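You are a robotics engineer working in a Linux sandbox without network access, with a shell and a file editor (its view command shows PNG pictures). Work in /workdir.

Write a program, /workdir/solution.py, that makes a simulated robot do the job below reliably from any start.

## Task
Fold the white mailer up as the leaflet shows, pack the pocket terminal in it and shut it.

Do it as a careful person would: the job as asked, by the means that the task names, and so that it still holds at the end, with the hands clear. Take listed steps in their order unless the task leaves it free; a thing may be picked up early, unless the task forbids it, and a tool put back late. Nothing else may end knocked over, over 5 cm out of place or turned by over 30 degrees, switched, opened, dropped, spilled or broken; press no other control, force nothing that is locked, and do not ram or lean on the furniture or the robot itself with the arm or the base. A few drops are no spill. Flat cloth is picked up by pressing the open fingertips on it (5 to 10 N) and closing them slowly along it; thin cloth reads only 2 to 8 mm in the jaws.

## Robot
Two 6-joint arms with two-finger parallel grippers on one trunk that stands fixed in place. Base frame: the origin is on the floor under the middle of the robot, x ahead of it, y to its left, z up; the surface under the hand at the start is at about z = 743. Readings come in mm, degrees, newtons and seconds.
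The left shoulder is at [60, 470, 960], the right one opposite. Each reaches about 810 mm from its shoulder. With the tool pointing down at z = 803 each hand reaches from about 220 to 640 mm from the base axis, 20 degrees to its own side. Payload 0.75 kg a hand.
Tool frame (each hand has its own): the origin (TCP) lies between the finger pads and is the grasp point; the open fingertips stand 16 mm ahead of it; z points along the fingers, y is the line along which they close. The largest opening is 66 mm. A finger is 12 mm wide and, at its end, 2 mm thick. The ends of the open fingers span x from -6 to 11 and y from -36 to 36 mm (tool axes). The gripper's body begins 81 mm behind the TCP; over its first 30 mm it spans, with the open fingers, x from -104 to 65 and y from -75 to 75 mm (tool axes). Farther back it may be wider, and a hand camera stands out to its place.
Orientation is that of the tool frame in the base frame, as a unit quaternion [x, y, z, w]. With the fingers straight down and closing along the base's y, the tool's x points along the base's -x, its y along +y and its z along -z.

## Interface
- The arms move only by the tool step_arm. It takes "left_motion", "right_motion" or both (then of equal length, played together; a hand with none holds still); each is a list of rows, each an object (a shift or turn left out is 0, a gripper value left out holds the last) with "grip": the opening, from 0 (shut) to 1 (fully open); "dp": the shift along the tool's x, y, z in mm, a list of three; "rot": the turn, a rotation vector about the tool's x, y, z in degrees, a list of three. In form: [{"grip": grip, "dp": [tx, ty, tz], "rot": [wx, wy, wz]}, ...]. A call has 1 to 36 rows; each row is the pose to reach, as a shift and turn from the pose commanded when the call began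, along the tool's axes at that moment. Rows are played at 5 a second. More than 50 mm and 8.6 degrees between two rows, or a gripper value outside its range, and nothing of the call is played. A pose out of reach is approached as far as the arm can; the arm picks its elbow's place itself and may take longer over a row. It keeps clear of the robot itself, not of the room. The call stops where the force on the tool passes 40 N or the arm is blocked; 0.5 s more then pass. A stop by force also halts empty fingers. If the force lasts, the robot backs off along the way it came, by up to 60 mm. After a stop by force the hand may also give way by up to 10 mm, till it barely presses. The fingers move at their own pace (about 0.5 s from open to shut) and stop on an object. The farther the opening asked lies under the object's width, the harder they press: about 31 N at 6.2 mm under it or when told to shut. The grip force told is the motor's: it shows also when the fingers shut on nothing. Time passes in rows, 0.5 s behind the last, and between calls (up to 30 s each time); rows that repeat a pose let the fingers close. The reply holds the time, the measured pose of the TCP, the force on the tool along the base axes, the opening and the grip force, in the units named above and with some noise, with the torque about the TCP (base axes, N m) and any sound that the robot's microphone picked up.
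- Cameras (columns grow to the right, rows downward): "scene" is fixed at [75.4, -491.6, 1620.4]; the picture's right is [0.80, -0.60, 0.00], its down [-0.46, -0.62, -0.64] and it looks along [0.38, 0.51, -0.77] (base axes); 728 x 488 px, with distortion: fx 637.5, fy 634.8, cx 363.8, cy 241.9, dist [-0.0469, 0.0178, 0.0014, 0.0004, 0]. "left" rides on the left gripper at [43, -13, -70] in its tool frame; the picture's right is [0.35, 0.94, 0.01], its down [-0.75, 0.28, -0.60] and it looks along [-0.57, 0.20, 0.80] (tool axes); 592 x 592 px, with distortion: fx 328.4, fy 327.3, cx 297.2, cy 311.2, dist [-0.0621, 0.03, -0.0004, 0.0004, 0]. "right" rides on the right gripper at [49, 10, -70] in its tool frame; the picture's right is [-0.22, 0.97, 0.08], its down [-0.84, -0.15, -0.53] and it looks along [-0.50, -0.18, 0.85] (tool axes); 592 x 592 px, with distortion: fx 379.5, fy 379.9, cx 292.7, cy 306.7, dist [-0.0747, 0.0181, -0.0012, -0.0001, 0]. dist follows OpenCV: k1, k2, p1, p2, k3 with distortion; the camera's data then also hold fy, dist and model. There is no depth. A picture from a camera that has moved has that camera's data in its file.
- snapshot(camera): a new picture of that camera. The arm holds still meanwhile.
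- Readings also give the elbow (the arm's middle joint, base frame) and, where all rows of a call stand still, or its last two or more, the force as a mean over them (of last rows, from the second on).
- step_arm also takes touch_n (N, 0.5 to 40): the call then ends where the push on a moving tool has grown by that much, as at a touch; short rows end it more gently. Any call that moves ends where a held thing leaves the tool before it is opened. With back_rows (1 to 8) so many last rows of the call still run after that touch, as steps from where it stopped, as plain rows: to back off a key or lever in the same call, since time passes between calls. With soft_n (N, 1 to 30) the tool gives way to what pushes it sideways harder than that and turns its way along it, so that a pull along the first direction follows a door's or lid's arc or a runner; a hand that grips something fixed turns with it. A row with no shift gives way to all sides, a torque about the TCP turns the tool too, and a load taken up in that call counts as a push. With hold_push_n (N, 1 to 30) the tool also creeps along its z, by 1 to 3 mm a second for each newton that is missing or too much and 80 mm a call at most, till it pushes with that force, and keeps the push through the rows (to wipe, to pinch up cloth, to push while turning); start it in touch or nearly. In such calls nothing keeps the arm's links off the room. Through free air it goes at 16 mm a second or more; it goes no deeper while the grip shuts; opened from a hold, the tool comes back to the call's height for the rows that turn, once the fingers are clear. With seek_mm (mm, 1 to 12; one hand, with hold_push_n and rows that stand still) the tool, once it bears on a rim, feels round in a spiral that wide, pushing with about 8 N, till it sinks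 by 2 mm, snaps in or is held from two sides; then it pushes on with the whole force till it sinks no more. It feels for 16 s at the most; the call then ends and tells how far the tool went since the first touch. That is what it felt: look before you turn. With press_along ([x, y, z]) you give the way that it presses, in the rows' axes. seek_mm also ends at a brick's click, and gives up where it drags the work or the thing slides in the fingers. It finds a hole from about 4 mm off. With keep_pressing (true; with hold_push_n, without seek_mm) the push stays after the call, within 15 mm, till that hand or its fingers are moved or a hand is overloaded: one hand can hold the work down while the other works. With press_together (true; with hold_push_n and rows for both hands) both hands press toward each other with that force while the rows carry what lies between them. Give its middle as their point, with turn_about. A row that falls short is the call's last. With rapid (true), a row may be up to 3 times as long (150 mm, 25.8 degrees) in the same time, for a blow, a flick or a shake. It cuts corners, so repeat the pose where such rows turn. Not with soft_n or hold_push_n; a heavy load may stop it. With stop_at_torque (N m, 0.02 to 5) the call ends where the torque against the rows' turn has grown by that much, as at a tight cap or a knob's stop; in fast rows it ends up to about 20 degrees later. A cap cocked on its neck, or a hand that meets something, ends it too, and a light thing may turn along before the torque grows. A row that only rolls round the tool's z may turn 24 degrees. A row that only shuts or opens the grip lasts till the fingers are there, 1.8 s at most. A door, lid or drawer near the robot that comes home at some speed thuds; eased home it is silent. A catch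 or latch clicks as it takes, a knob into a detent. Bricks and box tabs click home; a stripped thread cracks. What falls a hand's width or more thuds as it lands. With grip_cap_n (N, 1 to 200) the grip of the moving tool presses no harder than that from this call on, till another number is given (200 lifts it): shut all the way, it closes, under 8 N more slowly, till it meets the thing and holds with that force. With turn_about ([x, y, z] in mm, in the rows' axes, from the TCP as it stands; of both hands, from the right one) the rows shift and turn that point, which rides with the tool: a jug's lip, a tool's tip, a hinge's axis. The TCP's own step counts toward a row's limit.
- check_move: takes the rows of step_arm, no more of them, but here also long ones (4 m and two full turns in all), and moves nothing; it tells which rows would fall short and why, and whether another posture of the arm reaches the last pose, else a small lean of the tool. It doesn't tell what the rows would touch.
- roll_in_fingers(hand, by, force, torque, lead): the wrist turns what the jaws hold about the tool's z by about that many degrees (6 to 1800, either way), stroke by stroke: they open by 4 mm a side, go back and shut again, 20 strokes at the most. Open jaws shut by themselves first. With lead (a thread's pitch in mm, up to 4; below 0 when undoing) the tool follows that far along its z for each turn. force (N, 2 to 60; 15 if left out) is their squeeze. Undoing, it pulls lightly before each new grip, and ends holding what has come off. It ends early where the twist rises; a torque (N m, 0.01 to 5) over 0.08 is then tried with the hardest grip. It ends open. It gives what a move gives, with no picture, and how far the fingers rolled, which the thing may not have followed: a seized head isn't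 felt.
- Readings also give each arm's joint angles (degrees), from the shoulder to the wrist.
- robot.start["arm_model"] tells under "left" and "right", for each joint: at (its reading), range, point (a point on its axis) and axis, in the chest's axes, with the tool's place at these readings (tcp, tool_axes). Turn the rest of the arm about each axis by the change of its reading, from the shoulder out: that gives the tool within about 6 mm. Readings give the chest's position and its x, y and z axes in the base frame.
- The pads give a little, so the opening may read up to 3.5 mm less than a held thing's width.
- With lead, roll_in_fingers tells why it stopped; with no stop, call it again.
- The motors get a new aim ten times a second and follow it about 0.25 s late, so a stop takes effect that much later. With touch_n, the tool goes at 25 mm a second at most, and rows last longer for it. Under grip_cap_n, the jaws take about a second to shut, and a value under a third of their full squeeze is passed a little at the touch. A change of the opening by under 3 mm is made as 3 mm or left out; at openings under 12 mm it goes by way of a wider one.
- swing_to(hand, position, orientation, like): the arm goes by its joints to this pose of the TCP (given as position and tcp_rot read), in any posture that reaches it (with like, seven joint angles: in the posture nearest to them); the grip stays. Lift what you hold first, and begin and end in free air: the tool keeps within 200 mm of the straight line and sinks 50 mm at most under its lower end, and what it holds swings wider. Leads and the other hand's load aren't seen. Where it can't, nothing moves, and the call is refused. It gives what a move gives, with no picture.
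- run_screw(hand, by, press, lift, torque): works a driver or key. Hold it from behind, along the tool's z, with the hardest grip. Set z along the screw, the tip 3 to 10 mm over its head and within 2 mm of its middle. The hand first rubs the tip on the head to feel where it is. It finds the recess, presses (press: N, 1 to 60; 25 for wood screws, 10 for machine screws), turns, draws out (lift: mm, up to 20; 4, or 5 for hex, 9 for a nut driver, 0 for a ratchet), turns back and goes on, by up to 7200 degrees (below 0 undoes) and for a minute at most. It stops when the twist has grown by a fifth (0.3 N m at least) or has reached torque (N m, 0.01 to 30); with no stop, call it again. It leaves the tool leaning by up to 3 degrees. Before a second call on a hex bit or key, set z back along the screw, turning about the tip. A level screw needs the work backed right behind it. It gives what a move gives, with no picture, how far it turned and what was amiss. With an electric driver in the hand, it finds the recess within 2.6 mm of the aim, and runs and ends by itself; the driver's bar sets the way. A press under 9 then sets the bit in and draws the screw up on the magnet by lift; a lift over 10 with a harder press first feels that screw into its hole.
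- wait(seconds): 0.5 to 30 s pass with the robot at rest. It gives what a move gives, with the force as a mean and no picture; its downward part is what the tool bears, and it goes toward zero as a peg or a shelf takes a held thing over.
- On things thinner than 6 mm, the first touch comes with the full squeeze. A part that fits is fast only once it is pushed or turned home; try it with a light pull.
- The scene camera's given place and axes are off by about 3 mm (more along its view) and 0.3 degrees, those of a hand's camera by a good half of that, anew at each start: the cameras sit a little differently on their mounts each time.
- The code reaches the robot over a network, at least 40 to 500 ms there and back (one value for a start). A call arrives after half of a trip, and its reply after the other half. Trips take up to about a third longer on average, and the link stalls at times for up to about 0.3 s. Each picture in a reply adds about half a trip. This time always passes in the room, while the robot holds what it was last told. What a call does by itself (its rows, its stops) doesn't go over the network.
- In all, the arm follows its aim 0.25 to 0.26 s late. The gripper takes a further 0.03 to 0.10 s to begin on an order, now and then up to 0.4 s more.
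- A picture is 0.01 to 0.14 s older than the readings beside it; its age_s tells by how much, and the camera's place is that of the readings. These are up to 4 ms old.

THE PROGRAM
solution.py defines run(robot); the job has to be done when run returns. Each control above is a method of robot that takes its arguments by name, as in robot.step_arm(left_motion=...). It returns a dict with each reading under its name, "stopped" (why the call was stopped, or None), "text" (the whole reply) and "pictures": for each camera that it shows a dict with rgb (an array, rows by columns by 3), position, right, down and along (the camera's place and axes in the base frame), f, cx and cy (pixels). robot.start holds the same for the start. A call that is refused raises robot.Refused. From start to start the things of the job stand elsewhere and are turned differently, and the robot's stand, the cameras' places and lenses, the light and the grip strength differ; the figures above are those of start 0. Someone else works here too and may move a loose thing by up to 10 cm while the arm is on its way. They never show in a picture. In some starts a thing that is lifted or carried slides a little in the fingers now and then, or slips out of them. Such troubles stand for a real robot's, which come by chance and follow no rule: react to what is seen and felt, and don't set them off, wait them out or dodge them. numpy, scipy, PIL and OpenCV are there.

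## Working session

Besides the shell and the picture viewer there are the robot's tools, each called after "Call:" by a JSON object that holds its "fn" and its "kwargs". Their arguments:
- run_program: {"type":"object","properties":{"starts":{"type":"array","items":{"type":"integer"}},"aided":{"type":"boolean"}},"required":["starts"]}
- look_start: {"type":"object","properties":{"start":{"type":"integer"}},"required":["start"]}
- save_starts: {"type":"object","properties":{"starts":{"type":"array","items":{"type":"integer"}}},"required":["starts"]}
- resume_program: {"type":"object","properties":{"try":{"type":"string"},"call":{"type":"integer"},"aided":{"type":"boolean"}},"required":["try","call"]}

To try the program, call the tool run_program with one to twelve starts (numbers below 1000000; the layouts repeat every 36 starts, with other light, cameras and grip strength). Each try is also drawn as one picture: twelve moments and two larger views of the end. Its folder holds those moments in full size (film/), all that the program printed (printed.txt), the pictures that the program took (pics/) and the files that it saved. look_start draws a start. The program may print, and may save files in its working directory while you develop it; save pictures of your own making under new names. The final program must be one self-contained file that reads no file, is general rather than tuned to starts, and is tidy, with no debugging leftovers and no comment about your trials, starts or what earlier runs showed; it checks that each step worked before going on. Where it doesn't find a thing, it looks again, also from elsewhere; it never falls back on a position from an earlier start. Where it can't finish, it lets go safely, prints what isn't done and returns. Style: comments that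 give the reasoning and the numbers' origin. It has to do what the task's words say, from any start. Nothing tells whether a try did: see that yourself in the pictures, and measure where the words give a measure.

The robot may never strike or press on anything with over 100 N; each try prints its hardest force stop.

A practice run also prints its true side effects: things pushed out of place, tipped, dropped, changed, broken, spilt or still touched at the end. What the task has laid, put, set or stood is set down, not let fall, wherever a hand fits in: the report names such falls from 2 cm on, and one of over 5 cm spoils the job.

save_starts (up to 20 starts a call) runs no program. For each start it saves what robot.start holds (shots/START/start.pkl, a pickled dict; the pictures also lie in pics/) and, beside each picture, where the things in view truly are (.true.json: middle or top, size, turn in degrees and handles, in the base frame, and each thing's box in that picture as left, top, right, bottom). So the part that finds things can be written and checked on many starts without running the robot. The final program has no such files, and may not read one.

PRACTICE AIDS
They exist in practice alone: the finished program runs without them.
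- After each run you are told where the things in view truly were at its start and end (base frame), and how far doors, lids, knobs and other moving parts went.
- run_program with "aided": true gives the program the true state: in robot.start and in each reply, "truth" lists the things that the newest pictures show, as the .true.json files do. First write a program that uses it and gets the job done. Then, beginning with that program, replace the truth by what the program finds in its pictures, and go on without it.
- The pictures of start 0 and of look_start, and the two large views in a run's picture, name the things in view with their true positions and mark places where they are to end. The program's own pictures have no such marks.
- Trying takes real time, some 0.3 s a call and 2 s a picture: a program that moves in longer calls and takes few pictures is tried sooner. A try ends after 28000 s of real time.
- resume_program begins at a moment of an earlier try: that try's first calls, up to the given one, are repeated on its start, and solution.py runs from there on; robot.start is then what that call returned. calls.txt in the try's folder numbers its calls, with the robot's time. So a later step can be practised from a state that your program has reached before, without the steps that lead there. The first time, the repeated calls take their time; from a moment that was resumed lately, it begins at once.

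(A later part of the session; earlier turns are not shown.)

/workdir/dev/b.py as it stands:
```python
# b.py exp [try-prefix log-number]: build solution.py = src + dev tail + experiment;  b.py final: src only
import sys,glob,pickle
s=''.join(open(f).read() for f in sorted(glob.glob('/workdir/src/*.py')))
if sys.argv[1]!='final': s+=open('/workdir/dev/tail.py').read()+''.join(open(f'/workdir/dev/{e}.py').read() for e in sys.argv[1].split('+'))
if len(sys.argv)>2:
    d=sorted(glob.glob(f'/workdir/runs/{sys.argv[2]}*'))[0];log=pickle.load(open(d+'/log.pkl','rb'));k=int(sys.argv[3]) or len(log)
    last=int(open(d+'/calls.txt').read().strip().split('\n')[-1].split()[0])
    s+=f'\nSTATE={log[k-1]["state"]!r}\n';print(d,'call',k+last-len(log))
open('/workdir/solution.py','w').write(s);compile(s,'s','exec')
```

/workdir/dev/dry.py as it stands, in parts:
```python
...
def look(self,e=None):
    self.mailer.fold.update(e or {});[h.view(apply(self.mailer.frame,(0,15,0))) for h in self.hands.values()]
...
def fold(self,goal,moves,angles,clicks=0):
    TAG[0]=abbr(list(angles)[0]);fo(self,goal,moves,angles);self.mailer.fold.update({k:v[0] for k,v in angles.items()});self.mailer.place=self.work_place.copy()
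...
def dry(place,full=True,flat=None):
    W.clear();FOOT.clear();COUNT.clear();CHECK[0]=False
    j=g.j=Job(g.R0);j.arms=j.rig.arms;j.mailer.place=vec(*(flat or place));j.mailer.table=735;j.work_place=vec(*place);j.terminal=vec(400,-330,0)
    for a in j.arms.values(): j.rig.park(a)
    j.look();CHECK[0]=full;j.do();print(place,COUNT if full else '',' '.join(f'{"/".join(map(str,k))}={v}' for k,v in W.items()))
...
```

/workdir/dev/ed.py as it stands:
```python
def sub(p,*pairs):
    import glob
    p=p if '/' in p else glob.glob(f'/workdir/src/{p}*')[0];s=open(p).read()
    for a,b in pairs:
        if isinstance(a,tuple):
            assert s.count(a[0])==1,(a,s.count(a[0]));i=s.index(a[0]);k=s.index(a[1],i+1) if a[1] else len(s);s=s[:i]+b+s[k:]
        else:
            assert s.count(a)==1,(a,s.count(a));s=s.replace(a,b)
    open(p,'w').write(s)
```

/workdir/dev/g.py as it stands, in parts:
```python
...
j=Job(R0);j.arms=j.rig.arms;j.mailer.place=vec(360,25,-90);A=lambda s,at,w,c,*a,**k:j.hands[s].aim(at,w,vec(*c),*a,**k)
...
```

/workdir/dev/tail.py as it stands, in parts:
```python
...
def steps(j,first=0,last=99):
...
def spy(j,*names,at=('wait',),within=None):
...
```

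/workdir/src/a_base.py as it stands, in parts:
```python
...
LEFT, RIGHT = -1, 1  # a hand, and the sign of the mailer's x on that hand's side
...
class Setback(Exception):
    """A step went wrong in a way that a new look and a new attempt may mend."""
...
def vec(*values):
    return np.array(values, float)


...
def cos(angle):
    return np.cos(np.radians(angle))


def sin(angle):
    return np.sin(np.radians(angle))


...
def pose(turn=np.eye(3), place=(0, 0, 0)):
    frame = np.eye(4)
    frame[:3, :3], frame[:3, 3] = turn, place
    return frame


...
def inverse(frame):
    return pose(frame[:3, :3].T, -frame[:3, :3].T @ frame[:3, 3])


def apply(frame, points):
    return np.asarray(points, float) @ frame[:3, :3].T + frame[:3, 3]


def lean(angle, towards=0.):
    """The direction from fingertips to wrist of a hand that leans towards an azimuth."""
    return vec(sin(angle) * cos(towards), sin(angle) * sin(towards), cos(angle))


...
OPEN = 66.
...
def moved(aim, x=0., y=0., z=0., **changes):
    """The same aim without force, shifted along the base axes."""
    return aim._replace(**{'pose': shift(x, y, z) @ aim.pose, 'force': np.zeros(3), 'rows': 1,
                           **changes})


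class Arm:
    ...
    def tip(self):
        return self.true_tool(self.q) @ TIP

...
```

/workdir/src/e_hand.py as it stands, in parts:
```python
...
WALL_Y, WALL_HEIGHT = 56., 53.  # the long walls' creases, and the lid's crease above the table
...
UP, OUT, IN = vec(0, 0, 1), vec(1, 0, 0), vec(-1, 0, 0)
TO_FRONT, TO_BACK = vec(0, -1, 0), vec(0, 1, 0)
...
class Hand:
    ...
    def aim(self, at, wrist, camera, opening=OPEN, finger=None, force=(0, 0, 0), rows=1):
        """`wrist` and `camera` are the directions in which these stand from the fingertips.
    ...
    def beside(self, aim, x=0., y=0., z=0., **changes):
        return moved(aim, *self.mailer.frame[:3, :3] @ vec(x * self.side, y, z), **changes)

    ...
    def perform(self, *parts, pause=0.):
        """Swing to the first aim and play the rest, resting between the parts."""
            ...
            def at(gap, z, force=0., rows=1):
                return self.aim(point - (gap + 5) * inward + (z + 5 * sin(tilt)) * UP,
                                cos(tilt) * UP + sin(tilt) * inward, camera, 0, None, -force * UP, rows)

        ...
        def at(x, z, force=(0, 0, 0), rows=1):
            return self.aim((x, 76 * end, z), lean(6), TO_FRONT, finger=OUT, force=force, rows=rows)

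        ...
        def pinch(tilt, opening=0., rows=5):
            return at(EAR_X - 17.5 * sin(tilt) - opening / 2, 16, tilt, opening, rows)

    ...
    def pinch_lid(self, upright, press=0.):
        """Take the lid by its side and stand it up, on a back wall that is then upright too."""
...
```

```bash
cd /workdir/dev && head -36 ../runs/058*/printed.txt | cut -c1-170
```

```text
3 T [359  54 -88] q81 FW=55 BW=45 LBE=14 RFE=14  
9    FW=151 BW=46 LFE=-33 LBE=11 RFE=-33 RBE=0 [ 0 -1  0] l [ 1 -3 -1] [-4 -5  8] w26 r [-2 -2 -1] [ 1  1 17] w20
20 T [359  54 -88] q79 FW=104 LFE=-1(-15) RFE=1(-11)  
26    FW=151? BW=146 LFE=-15 LBE=-13 RFE=-11 RBE=-11 [ 0 -1  0] l [-2  1  0] [1 4 0] w0 r [-1 -2 -1] [ 1 -2 27] w66
36 T [359  54 -88] q74 BW=82 LFE=-1(-15) LBE=0 RFE=2(-11)  
44    FW=151? BW=74 LFE=-15 LBE=161 RFE=-11 RBE=-1 [ 0 -1  0] l [0 2 0] [-2 -2  2] w0 r [ 1 -3 -1] [ 4 -4 24] w65
55 T [359  54 -88] q75 BW=74 TF=6 LFE=-2(-15) LBE=94 RFE=2(-11)  
61    FW=151? BW=73 LFE=-15 LBE=94 RFE=-11 RBE=165 [ 0 -1  0] l [-1 -1 -1] [-2  0 20] w65 r [2 5 1] [ 1 -3  2] w0
72 T [359  54 -88] q75 TF=8(0) LWT=-5 LFE=-2(-15) RFE=2(-11) RBE=96  
77    FW=90 BW=73 LFE=164 LBE=94 RFE=-11 RBE=97 [-1 -1  0] l [ 2 -7 -1] [-2 -1  1] w0 r [ 1 -1 -3] [ 1 -1  1] w1
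88 T [358  53 -88] q73 TF=8(0) LFE=106(95) RFE=2(-11)  
93    FW=90 BW=73 LFE=94 LBE=94 RFE=168 RBE=97 [-2  0  0] l [-1 -1 -3] [-1 -1  0] w1 r [-3 -9  0] [ 4 -1  2] w0
104 T [357  52 -88] q80 FW=87 TF=8(0) LFE=93 RFE=98  
119 T [357  51 -88] q78 LOW=44 RWT=6  
134 T [357  51 -88] q78 ROW=41  
136    FW=88 BW=92 ROW=41? RWT=1 RIW=1 [-3  0 -1] l [ 1 -4 -1] [2 4 5] w1 r [ 1 -1 -2] [ 2 -2  0] w66
141    FW=88 BW=92 ROW=90 RWT=41 RIW=124 [-3  1 -1] l [ 1 -4 -1] [2 3 6] w1 r [ 1 -2 -3] [ 2 -1  2] w18
145    FW=88 BW=92 ROW=90 RWT=53 RIW=126 [-3  1 -1] l [ 1 -4 -1] [2 3 6] w1 r [ 0 -2 -3] [-8  4 -4] w5
149    FW=88 BW=92 ROW=90 RWT=47 RIW=128 [-4  1 -1] l [ 1 -5 -1] [0 1 7] w1 r [ 1 -2 -2] [-6  3 -2] w9
153    FW=88 BW=92 ROW=90 RWT=55 RIW=125 [-5 -1  0] l [ 0 -5 -1] [-4 -1  8] w1 r [-1 -1  3] [ 7 -5  3] w10
157    FW=88 BW=92 ROW=90 RWT=48 RIW=128 [-5 -1  0] l [ 2 -7 -2] [0 0 7] w1 r [ 3 -2 -3] [-6  4 -1] w9
161    FW=88 BW=91 ROW=90 RWT=55 RIW=125 [-6 -2  0] l [ 1 -6 -1] [-3 -1  9] w1 r [ 0 -2  2] [11 -6  5] w14
165    FW=88? BW=90 ROW=52 RWT=30 RIW=75 [-9  0 -1] l [ 2 -7 -2] [0 1 8] w1 r [ 1 -2 -1] [-1  1 -2] w66
175 T [347  51 -89] q80 BW=86 ROW=50 RWT=59(30) RIW=41(75) RFE=98(89) RBE=96(89)  
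180 T [347  52 -89] q81 RWT=39(30) RIW=61(75) RFE=98(89)  
182    FW=88 BW=92 ROW=52? RWT=30 RIW=75 [-4 -1 -1] l [ 1 -5 -2] [1 3 6] w1 r [ 0 -1 -2] [-2  3  0] w66
187    FW=88 BW=92 ROW=61 RWT=39 RIW=78 [-5  0 -1] l [ 0 -5 -3] [0 0 2] w1 r [-12   0  44] [-2  1  4] w43
locking the side walls: the right arm was stopped: row 22 43N
205 T [343  53 -90] q80 L=-6 TF=7(0) RWT=39(30) RIW=61(75)  
207    FW=88 BW=88 ROW=52? RWT=30 RIW=75 [-8  0 -1] l [ 1 -5 -2] [1 2 7] w1 r [ 0 -1 -2] [ 2 -1  0] w66
212    FW=88 BW=92 ROW=87 RWT=54 RIW=51 [-8  1 -1] l [ 1 -8 -3] [ 0 -1  8] w1 r [-22   0  37] [ 4 -7 30] w17
216    FW=88 BW=92 ROW=87 RWT=54 RIW=50 [-8  1 -1] l [ 1 -8 -2] [-1  0  9] w1 r [-24   2  35] [-6  0 18] w0
220    FW=88 BW=92 ROW=87 RWT=54 RIW=50 [-8  1 -1] l [ 1 -8 -3] [-3  0  7] w1 r [-21   2  36] [ 2 -4 24] w0
224    FW=88 BW=91 ROW=87 RWT=40 RIW=66 [-8  0 -1] l [ 1 -8 -2] [1 0 7] w1 r [-30   2  35] [-8  1 20] w0
228    FW=88 BW=92 ROW=88 RWT=39 RIW=66 [-8  0 -1] l [ 1 -8 -3] [-2  0  9] w1 r [-20   2  36] [ 3 -5 24] w0
232    FW=88 BW=90 ROW=87 RWT=39 RIW=67 [-8  0 -1] l [ 1 -7 -2] [3 2 6] w1 r [-30   2  36] [-10   4  20] w0
```

```bash
cd /workdir; for r in 035 036 037 038 039; do echo == $r; grep -E "WT=|click" runs/$r*/printed.txt | sed -E 's/(L[FB]E|R[FB]E|[LR]LW|TF)=[-0-9?]+ ?//g' | cut -c1-150 | tail -12; done
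```

```text
== 035
6  T  [-1.  1.  1.] 0 tilt 0 FW=90 BW=73 ROW=90 RWT=52 RIW=14 
10  T  [-1.  2.  1.] 0 tilt 0 FW=90 BW=73 ROW=91 RWT=31 RIW=80 
14  T  [-2.  2.  1.] 0 tilt 0 FW=90 BW=74 ROW=90 RWT=31 RIW=119 
18  T  [ 4.  -2.1  3. ] -1 tilt 1 FW=90 BW=75 ROW=52 RWT=25 RIW=64 
22  T  [ 4.  -2.1  1. ] -1 tilt 0 FW=90? BW=75? ROW=51 RWT=25 RIW=64 
== 036
13  T  [0. 0. 1.] 0 tilt 0 FW=90 BW=86 ROW=90 RWT=75 RIW=12 
15  T  [0. 0. 1.] 0 tilt 0 FW=90 BW=86 ROW=90 RWT=103 RIW=29 
18  T  [-1.  0.  1.] 0 tilt 0 FW=90 BW=86 ROW=89 RWT=100 RIW=63 
21  T  [0. 0. 1.] 0 tilt 0 FW=90 BW=86 ROW=51 RWT=57 RIW=31 
25  T  [0. 0. 1.] 0 tilt 0 FW=90? BW=86? ROW=51 RWT=57 RIW=31 
== 037
2  T  [-1.  0.  1.] 0 tilt 0 FW=90 BW=86 ROW=90 RWT=82 RIW=86 
4  T  [-1.  1.  1.] 0 tilt 0 FW=89 BW=86 ROW=90 RWT=72 RIW=108 
6  T  [ 1. -1.  1.] 0 tilt 0 FW=90 BW=86 ROW=51 RWT=55 RIW=58 
== 038
2  T  [0. 1. 1.] 0 tilt 0 FW=89 BW=86 ROW=90 RWT=80 RIW=101
4  T  [-1.  1.  1.] 0 tilt 0 FW=90 BW=86 ROW=90 RWT=87 RIW=93
  !! 5 ['heard: click, click']
6  T  [-1.  2.  2.] 1 tilt 1 FW=90 BW=86 ROW=90 RWT=89 RIW=92
8  T  [-1.  1.  2.] 0 tilt 1 FW=90 BW=87 ROW=90 RWT=89 RIW=92
== 039
4  T  [-1.  1.  1.] 0 tilt 0 FW=90 BW=87? ROW=90 RWT=89 RIW=92? 
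16  T  [1. 2. 1.] -0 tilt 0 FW=90 BW=87 LOW=29 LWT=9 LIW=8 ROW=90 RWT=88 RIW=92? 
18  T  [1. 2. 1.] -0 tilt 0 FW=90 BW=87 LOW=90 LWT=7 LIW=6 ROW=90 RWT=88 RIW=92? 
20  T  [1. 2. 1.] -0 tilt 0 FW=90 BW=87 LOW=43 ROW=90 RWT=88 RIW=92? 
26  T  [0. 2. 1.] -0 tilt 0 FW=88 BW=87 LOW=90 LWT=73 LIW=107 ROW=90 RWT=88 RIW=92 
28  T  [0. 2. 1.] -0 tilt 0 FW=89 BW=87 LOW=90 LWT=62 LIW=114 ROW=90 RWT=88 RIW=92 
  !! 29 ['heard: click, click']
30  T  [-0.9  3.   3. ] -0 tilt 1 FW=89 BW=87 LOW=90 LWT=88 LIW=93 ROW=90 RWT=88 RIW=92? 
33  T  [-1.  1.  2.] -0 tilt 1 FW=90 BW=89 LOW=90 LWT=87 LIW=93 ROW=90 RWT=88 RIW=92 
```

```bash
cd /workdir/dev && cat > u.py <<'E'
from ed import sub
sub('e',("""    def move(self, *aims):
        self.rig.move(self.arm, aims)
""","""    def tip(self):
        \"\"\"Where the fingertips are, by the arm's readings.\"\"\"
        return apply(inverse(self.mailer.frame), self.arm.tip()[:3, 3]) * (self.side, 1, 1)

    def move(self, *aims):
        self.rig.move(self.arm, aims)
"""),
("""        out = 190 - abs(apply(inverse(self.mailer.frame), here.pose[:3, 3])[0])
        self.move(moved(here, z=10, rows=2), moved(here, z=65), self.beside(here, out, 0, 110))
""","""        self.move(moved(here, z=10, rows=2), moved(here, z=65),
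                  self.beside(here, 190 - self.tip()[0], 0, 110))
"""),
(("        both = self.rig.clicks + 2","    # ---- the lid"),'''        def behind(a, back=0.):
            return self.aim(vec(96 + 44 * cos(a), -8, 44 * sin(a)) + back * lean(38),
                            lean(38) + .1 * TO_FRONT, TO_BACK, OPEN, OUT, rows=2)

        outer, top, inner = (self.mailer.fold[part, self.side] for part in ('outer', 'top', 'inner'))
        if top + inner < 45:  # the back of the inner finger stands the straight flap up
            route = [at(215, 120, 8, 24), at(210, 45, 8, 24, 2), at(185, 45, 8, 24, 2),
                     at(155, 68, 10, 24, 2), at(110, 86, 15, 24, 3), at(85, 90, 22, 24, 2),
                     *map(sweep, range(-50, 76, 10))]
        else:  # it is half rolled already: take it between the jaws
            first = max(outer - 14, 7)
            route = [behind(first, 130), behind(first, 40), *map(behind, np.linspace(first, 87, 5)),
                     *map(sweep, range(-20, 76, 10))]
        both = self.rig.clicks + 2
        self.perform(route)
        if self.tip()[2] > 32:
            raise Setback('something blocks the inner wall')
        # Leaning out lifts the tabs off the floor, and leaning in drives them down into their slots.
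        for tilt in (3, 12, -16, 12, -20):
            if self.rig.clicks < both:
                self.move(pinch(tilt))
        self.move(pinch(0), pinch(0, 30, 3), at(64, 100, 6, OPEN), at(170, 130, 6, OPEN))

'''),
("force=(0, -press / 5, -press))","force=(0, -press / 8, -press))"),
("    def release_lid(self",'''    def hold_back_wall(self):
        """Pull the wall to 92 degrees, where its ears meet the floor, and ease it back to 87."""
        self.pinch_lid(0, press=10)
        goal = self.tip()[1] + WALL_HEIGHT * sin(5)
        for _ in range(5):
            lack, here = goal - self.tip()[1], self.arm.aim
            if abs(lack) > 1:
                self.move(self.beside(here, 0, .7 * lack, force=here.force, rows=2))

    def release_lid(self'''))
sub('f',("self.hands[LEFT].pinch_lid(0, press=10)","self.hands[LEFT].hold_back_wall()"),
('"""Both long walls have to be within 8 degrees of upright, or an ear blocks the inner wall.','"""Both long walls have to stand at 83 to 90 degrees, or they or their ears are in the way.'))
E
python u.py; python -c "
import dry
dry.dry((362,55,-88),False)"
cat > x.py <<'E'
def main(j):
    j.look({('outer',1):42})
    spy(j,'FW','BW','RWT','RIW','ROW',at=('step_arm',),within=('lock_first_side',))
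    steps(j,14)
E
python b.py x 058_start1 134
```

```text
(362, 55, -88)  
/workdir/runs/058_start1 call 279
```

Call:
{"fn": "resume_program", "kwargs": {"try": "058_start1", "call": 279, "aided": true}}

```text
start 1: the program ran to its end; ended at 1089 s after 190 calls; force stops 0; side effects: none; picture: runs/059_start1/film.png
truly, at the start (base frame, mm): white mailer middle [397.0, 310.0, 739.0], turned -84.0 degrees; pocket terminal middle [419.0, -98.0, 752.0], turned -144.0 degrees; white mailer inside top [401.0, 310.0, 740.0], turned -84.0 degrees; white mailer right front ear middle [329.0, 184.0, 739.0], turned to -0.0 degrees (shut 90.0, open 0.0); white mailer right inner wall middle [415.0, 132.0, 739.0], turned to 0.0 degrees (shut 90.0, open 0.0); white mailer right wall top middle [412.0, 160.0, 739.0], turned to 0.0 degrees (shut 90.0, open 0.0); white mailer right outer wall middle [409.0, 188.0, 739.0], turned to 0.0 degrees (shut 90.0, open 0.0); white mailer front wall middle [315.0, 301.0, 739.0], turned to 0.0 degrees (shut 90.0, open 0.0); white mailer right back ear middle [489.0, 201.0, 739.0], turned to 0.0 degrees (shut 90.0, open 0.0); white mailer left front ear middle [304.0, 418.0, 739.0], turned to -0.0 degrees (shut 90.0, open 0.0); white mailer left outer wall middle [384.0, 431.0, 739.0], turned to 0.0 degrees (shut 90.0, open 0.0); white mailer left wall top middle [381.0, 459.0, 739.0], turned to 0.0 degrees (shut 90.0, open 0.0); white mailer left inner wall middle [378.0, 487.0, 739.0], turned to 0.0 degrees (shut 90.0, open 0.0); white mailer back wall middle [478.0, 318.0, 739.0], turned to -0.0 degrees (shut 90.0, open 0.0); white mailer left back ear middle [464.0, 435.0, 739.0], turned to 0.0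 degrees (shut 90.0, open 0.0); white mailer right lid wing middle [572.0, 221.0, 739.0], turned to 0.0 degrees (shut 90.0, open 0.0)
truly, at the end (base frame, mm): white mailer middle [339.0, 51.0, 739.0], turned -62.0 degrees; pocket terminal middle [357.0, 53.0, 754.0], turned -154.0 degrees; white mailer right lid wing middle [376.0, -23.0, 808.0], turned to 102.9 degrees (shut 90.0, open 0.0); white mailer right wall top middle [383.0, -31.0, 791.0], turned to 87.9 degrees (shut 90.0, open 0.0); white mailer left lid wing middle [296.0, 127.0, 807.0], turned to 92.4 degrees (shut 90.0, open 0.0); white mailer tuck flap middle [288.0, 24.0, 850.0], turned to 41.3 degrees (shut 90.0, open 0.0); white mailer left wall top middle [296.0, 134.0, 791.0], turned to 87.7 degrees (shut 90.0, open 0.0); white mailer right outer wall middle [384.0, -33.0, 765.0], turned to 89.5 degrees (shut 90.0, open 0.0); white mailer right inner wall middle [382.0, -29.0, 766.0], turned to 92.1 degrees (shut 90.0, open 0.0); white mailer lid middle [348.0, 56.0, 822.0], turned to 54.4 degrees (shut 90.0, open 0.0); white mailer left outer wall middle [295.0, 136.0, 765.0], turned to 89.5 degrees (shut 90.0, open 0.0); white mailer left inner wall middle [297.0, 132.0, 766.0], turned to 92.2 degrees (shut 90.0, open 0.0); white mailer back wall middle [388.0, 77.0, 765.0], turned to 91.3 degrees (shut 90.0, open 0.0); white mailer front wall middle [290.0, 25.0, 765.0], turned to 90.7 degrees (shut 90.0, open 0.0); round speaker middle [424.0, -347.0, 742.0], turned -118.0 degrees; stripe reader middle [342.0, -385.0, 743.0], turned -74.0 degrees
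truly, parts that move: white mailer right front ear turns from 90 (shut) to 0 (open) degrees: -0 at the start, -33.2 to 167.7 on the way, 89.5 at the end; white mailer right inner wall turns from 90 (shut) to 0 (open) degrees: 0 at the start, 0 to 106.7 on the way, 92.1 at the end; white mailer right wall top turns from 90 (shut) to 0 (open) degrees: 0 at the start, -0.7 to 101.6 on the way, 87.9 at the end; white mailer right outer wall turns from 90 (shut) to 0 (open) degrees: 0 at the start, 0 to 90.5 on the way, 89.5 at the end; white mailer front wall turns from 90 (shut) to 0 (open) degrees: 0 at the start, 0 to 151.3 on the way, 90.7 at the end; white mailer right back ear turns from 90 (shut) to 0 (open) degrees: 0 at the start, -11.3 to 164.6 on the way, 89.5 at the end; white mailer left front ear turns from 90 (shut) to 0 (open) degrees: -0 at the start, -33.2 to 163.5 on the way, 89.5 at the end; white mailer left outer wall turns from 90 (shut) to 0 (open) degrees: 0 at the start, 0 to 90.5 on the way, 89.5 at the end
3 T [357  51 -88] q79 FW=88 BW=74 TF=5 LOW=43 LFE=91 LBE=94 ROW=40 RWT=9(1) RFE=98 RBE=96  
5    FW=88 BW=92 ROW=41? RWT=1 RIW=1 [-2  1 -1] l [ 1 -3 -1] [3 3 7] w1 r [ 1 -1 -2] [ 3 -2  1] w66
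9    FW=88 BW=87 ROW=41? RWT=1 RIW=1 [-2  1 -1] l [ 1 -1 -1] [-1 -2 13] w1 r [ 1 -1 -2] [ 2 -2  0] w66
14    FW=88 BW=86 ROW=90 RWT=102 RIW=60 [-2  1 -1] l [ 1 -1 -1] [ 2 -1 12] w1 r [0 1 0] [ 3 -2  6] w17
18    FW=88 BW=86 ROW=90 RWT=75 RIW=105 [-2  1 -1] l [ 1 -1 -1] [ 1 -1 12] w1 r [1 1 3] [-4  3  2] w6
22    FW=88 BW=86 ROW=90 RWT=71 RIW=107 [-2  1 -1] l [ 1 -1 -1] [ 1 -1 11] w1 r [1 1 3] [-3  0  3] w9
  !! 26 ['heard: click, click']
26    FW=88 BW=86 ROW=90 RWT=88 RIW=92 [-2  1 -1] l [ 0  0 -1] [-4 -2 14] w1 r [-3  1  4] [ 4 -2  2] w10
30    FW=88 BW=86 ROW=90 RWT=88 RIW=92? [-2  1 -1] l [ 1 -1 -2] [ 0 -1 11] w1 r [ 0  1 -1] [-2  1 -1] w66
34    FW=88? BW=86? ROW=90 RWT=88 RIW=92 [-2  1 -1] l [-2 -2 -2] [ 0  2 -1] w44 r [ 1  1 -1] [-2  2  0] w66
43 T [354  52 -88] q76 BW=86 TF=11(0) LLW=5(-1) ROW=90 RWT=69(88) RIW=90 RLW=6(-1) RFE=105(90) RBE=98(90)  
  !! 50 ['heard: click, click']
57 T [353  54 -88] q76 TF=8(0) LOW=90 LWT=79(88) LIW=90 LLW=5(-1) RWT=90 RLW=5(-1) RFE=90 RBE=90  
68 T [364  55 -88] q76 L=-20 TF=7(0) LWT=90 RLW=5(-1)  
71 T [364  55 -88] q76 TF=7(0) RLW=5(-1)  
81 T [360  55 -88] q77 L=-28 TF=4  
97 T [354  53 -91] q80 [-2.4  0.7  0.2] LLW=0  
111 T [352  55 -90] q78 [-4.   0.3  0.5] FW=94 L=-4 TF=52 RLW=1  
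125 T [351  59 -91] q79 [-3.6  0.9  0.5] LLW=94 RLW=102  
131 T [352  59 -91] q81 [-2.8  0.9  0.1] L=44  
142 T [343  62 -86] q78 [-2.2  0.5  0.1] L=56 TF=32(40)  
147 T [343  62 -86] q78 [-2.2  0.5  0.2] TF=33(40)  
158 T [334  65 -80] q82 [-2.8  0.3  0.4] TF=38 LLW=89  
163 T [334  65 -80] q82 [-2.4 -0.1  0.4]   
174 T [347  53 -65] q75 FW=89  
179 T [347  53 -65] q80 LLW=86(92)  
190 T [341  53 -61] q76 FW=82(91) LLW=86(92)  
190 UNFINISHED shutting the lid
cpu 51
```

```bash
cd /workdir; wc -l src/*
```

```text
  361 src/a_base.py
  143 src/b_mailer.py
  281 src/c_vision.py
  136 src/d_room.py
  470 src/e_hand.py
  341 src/f_job.py
 1732 total
```

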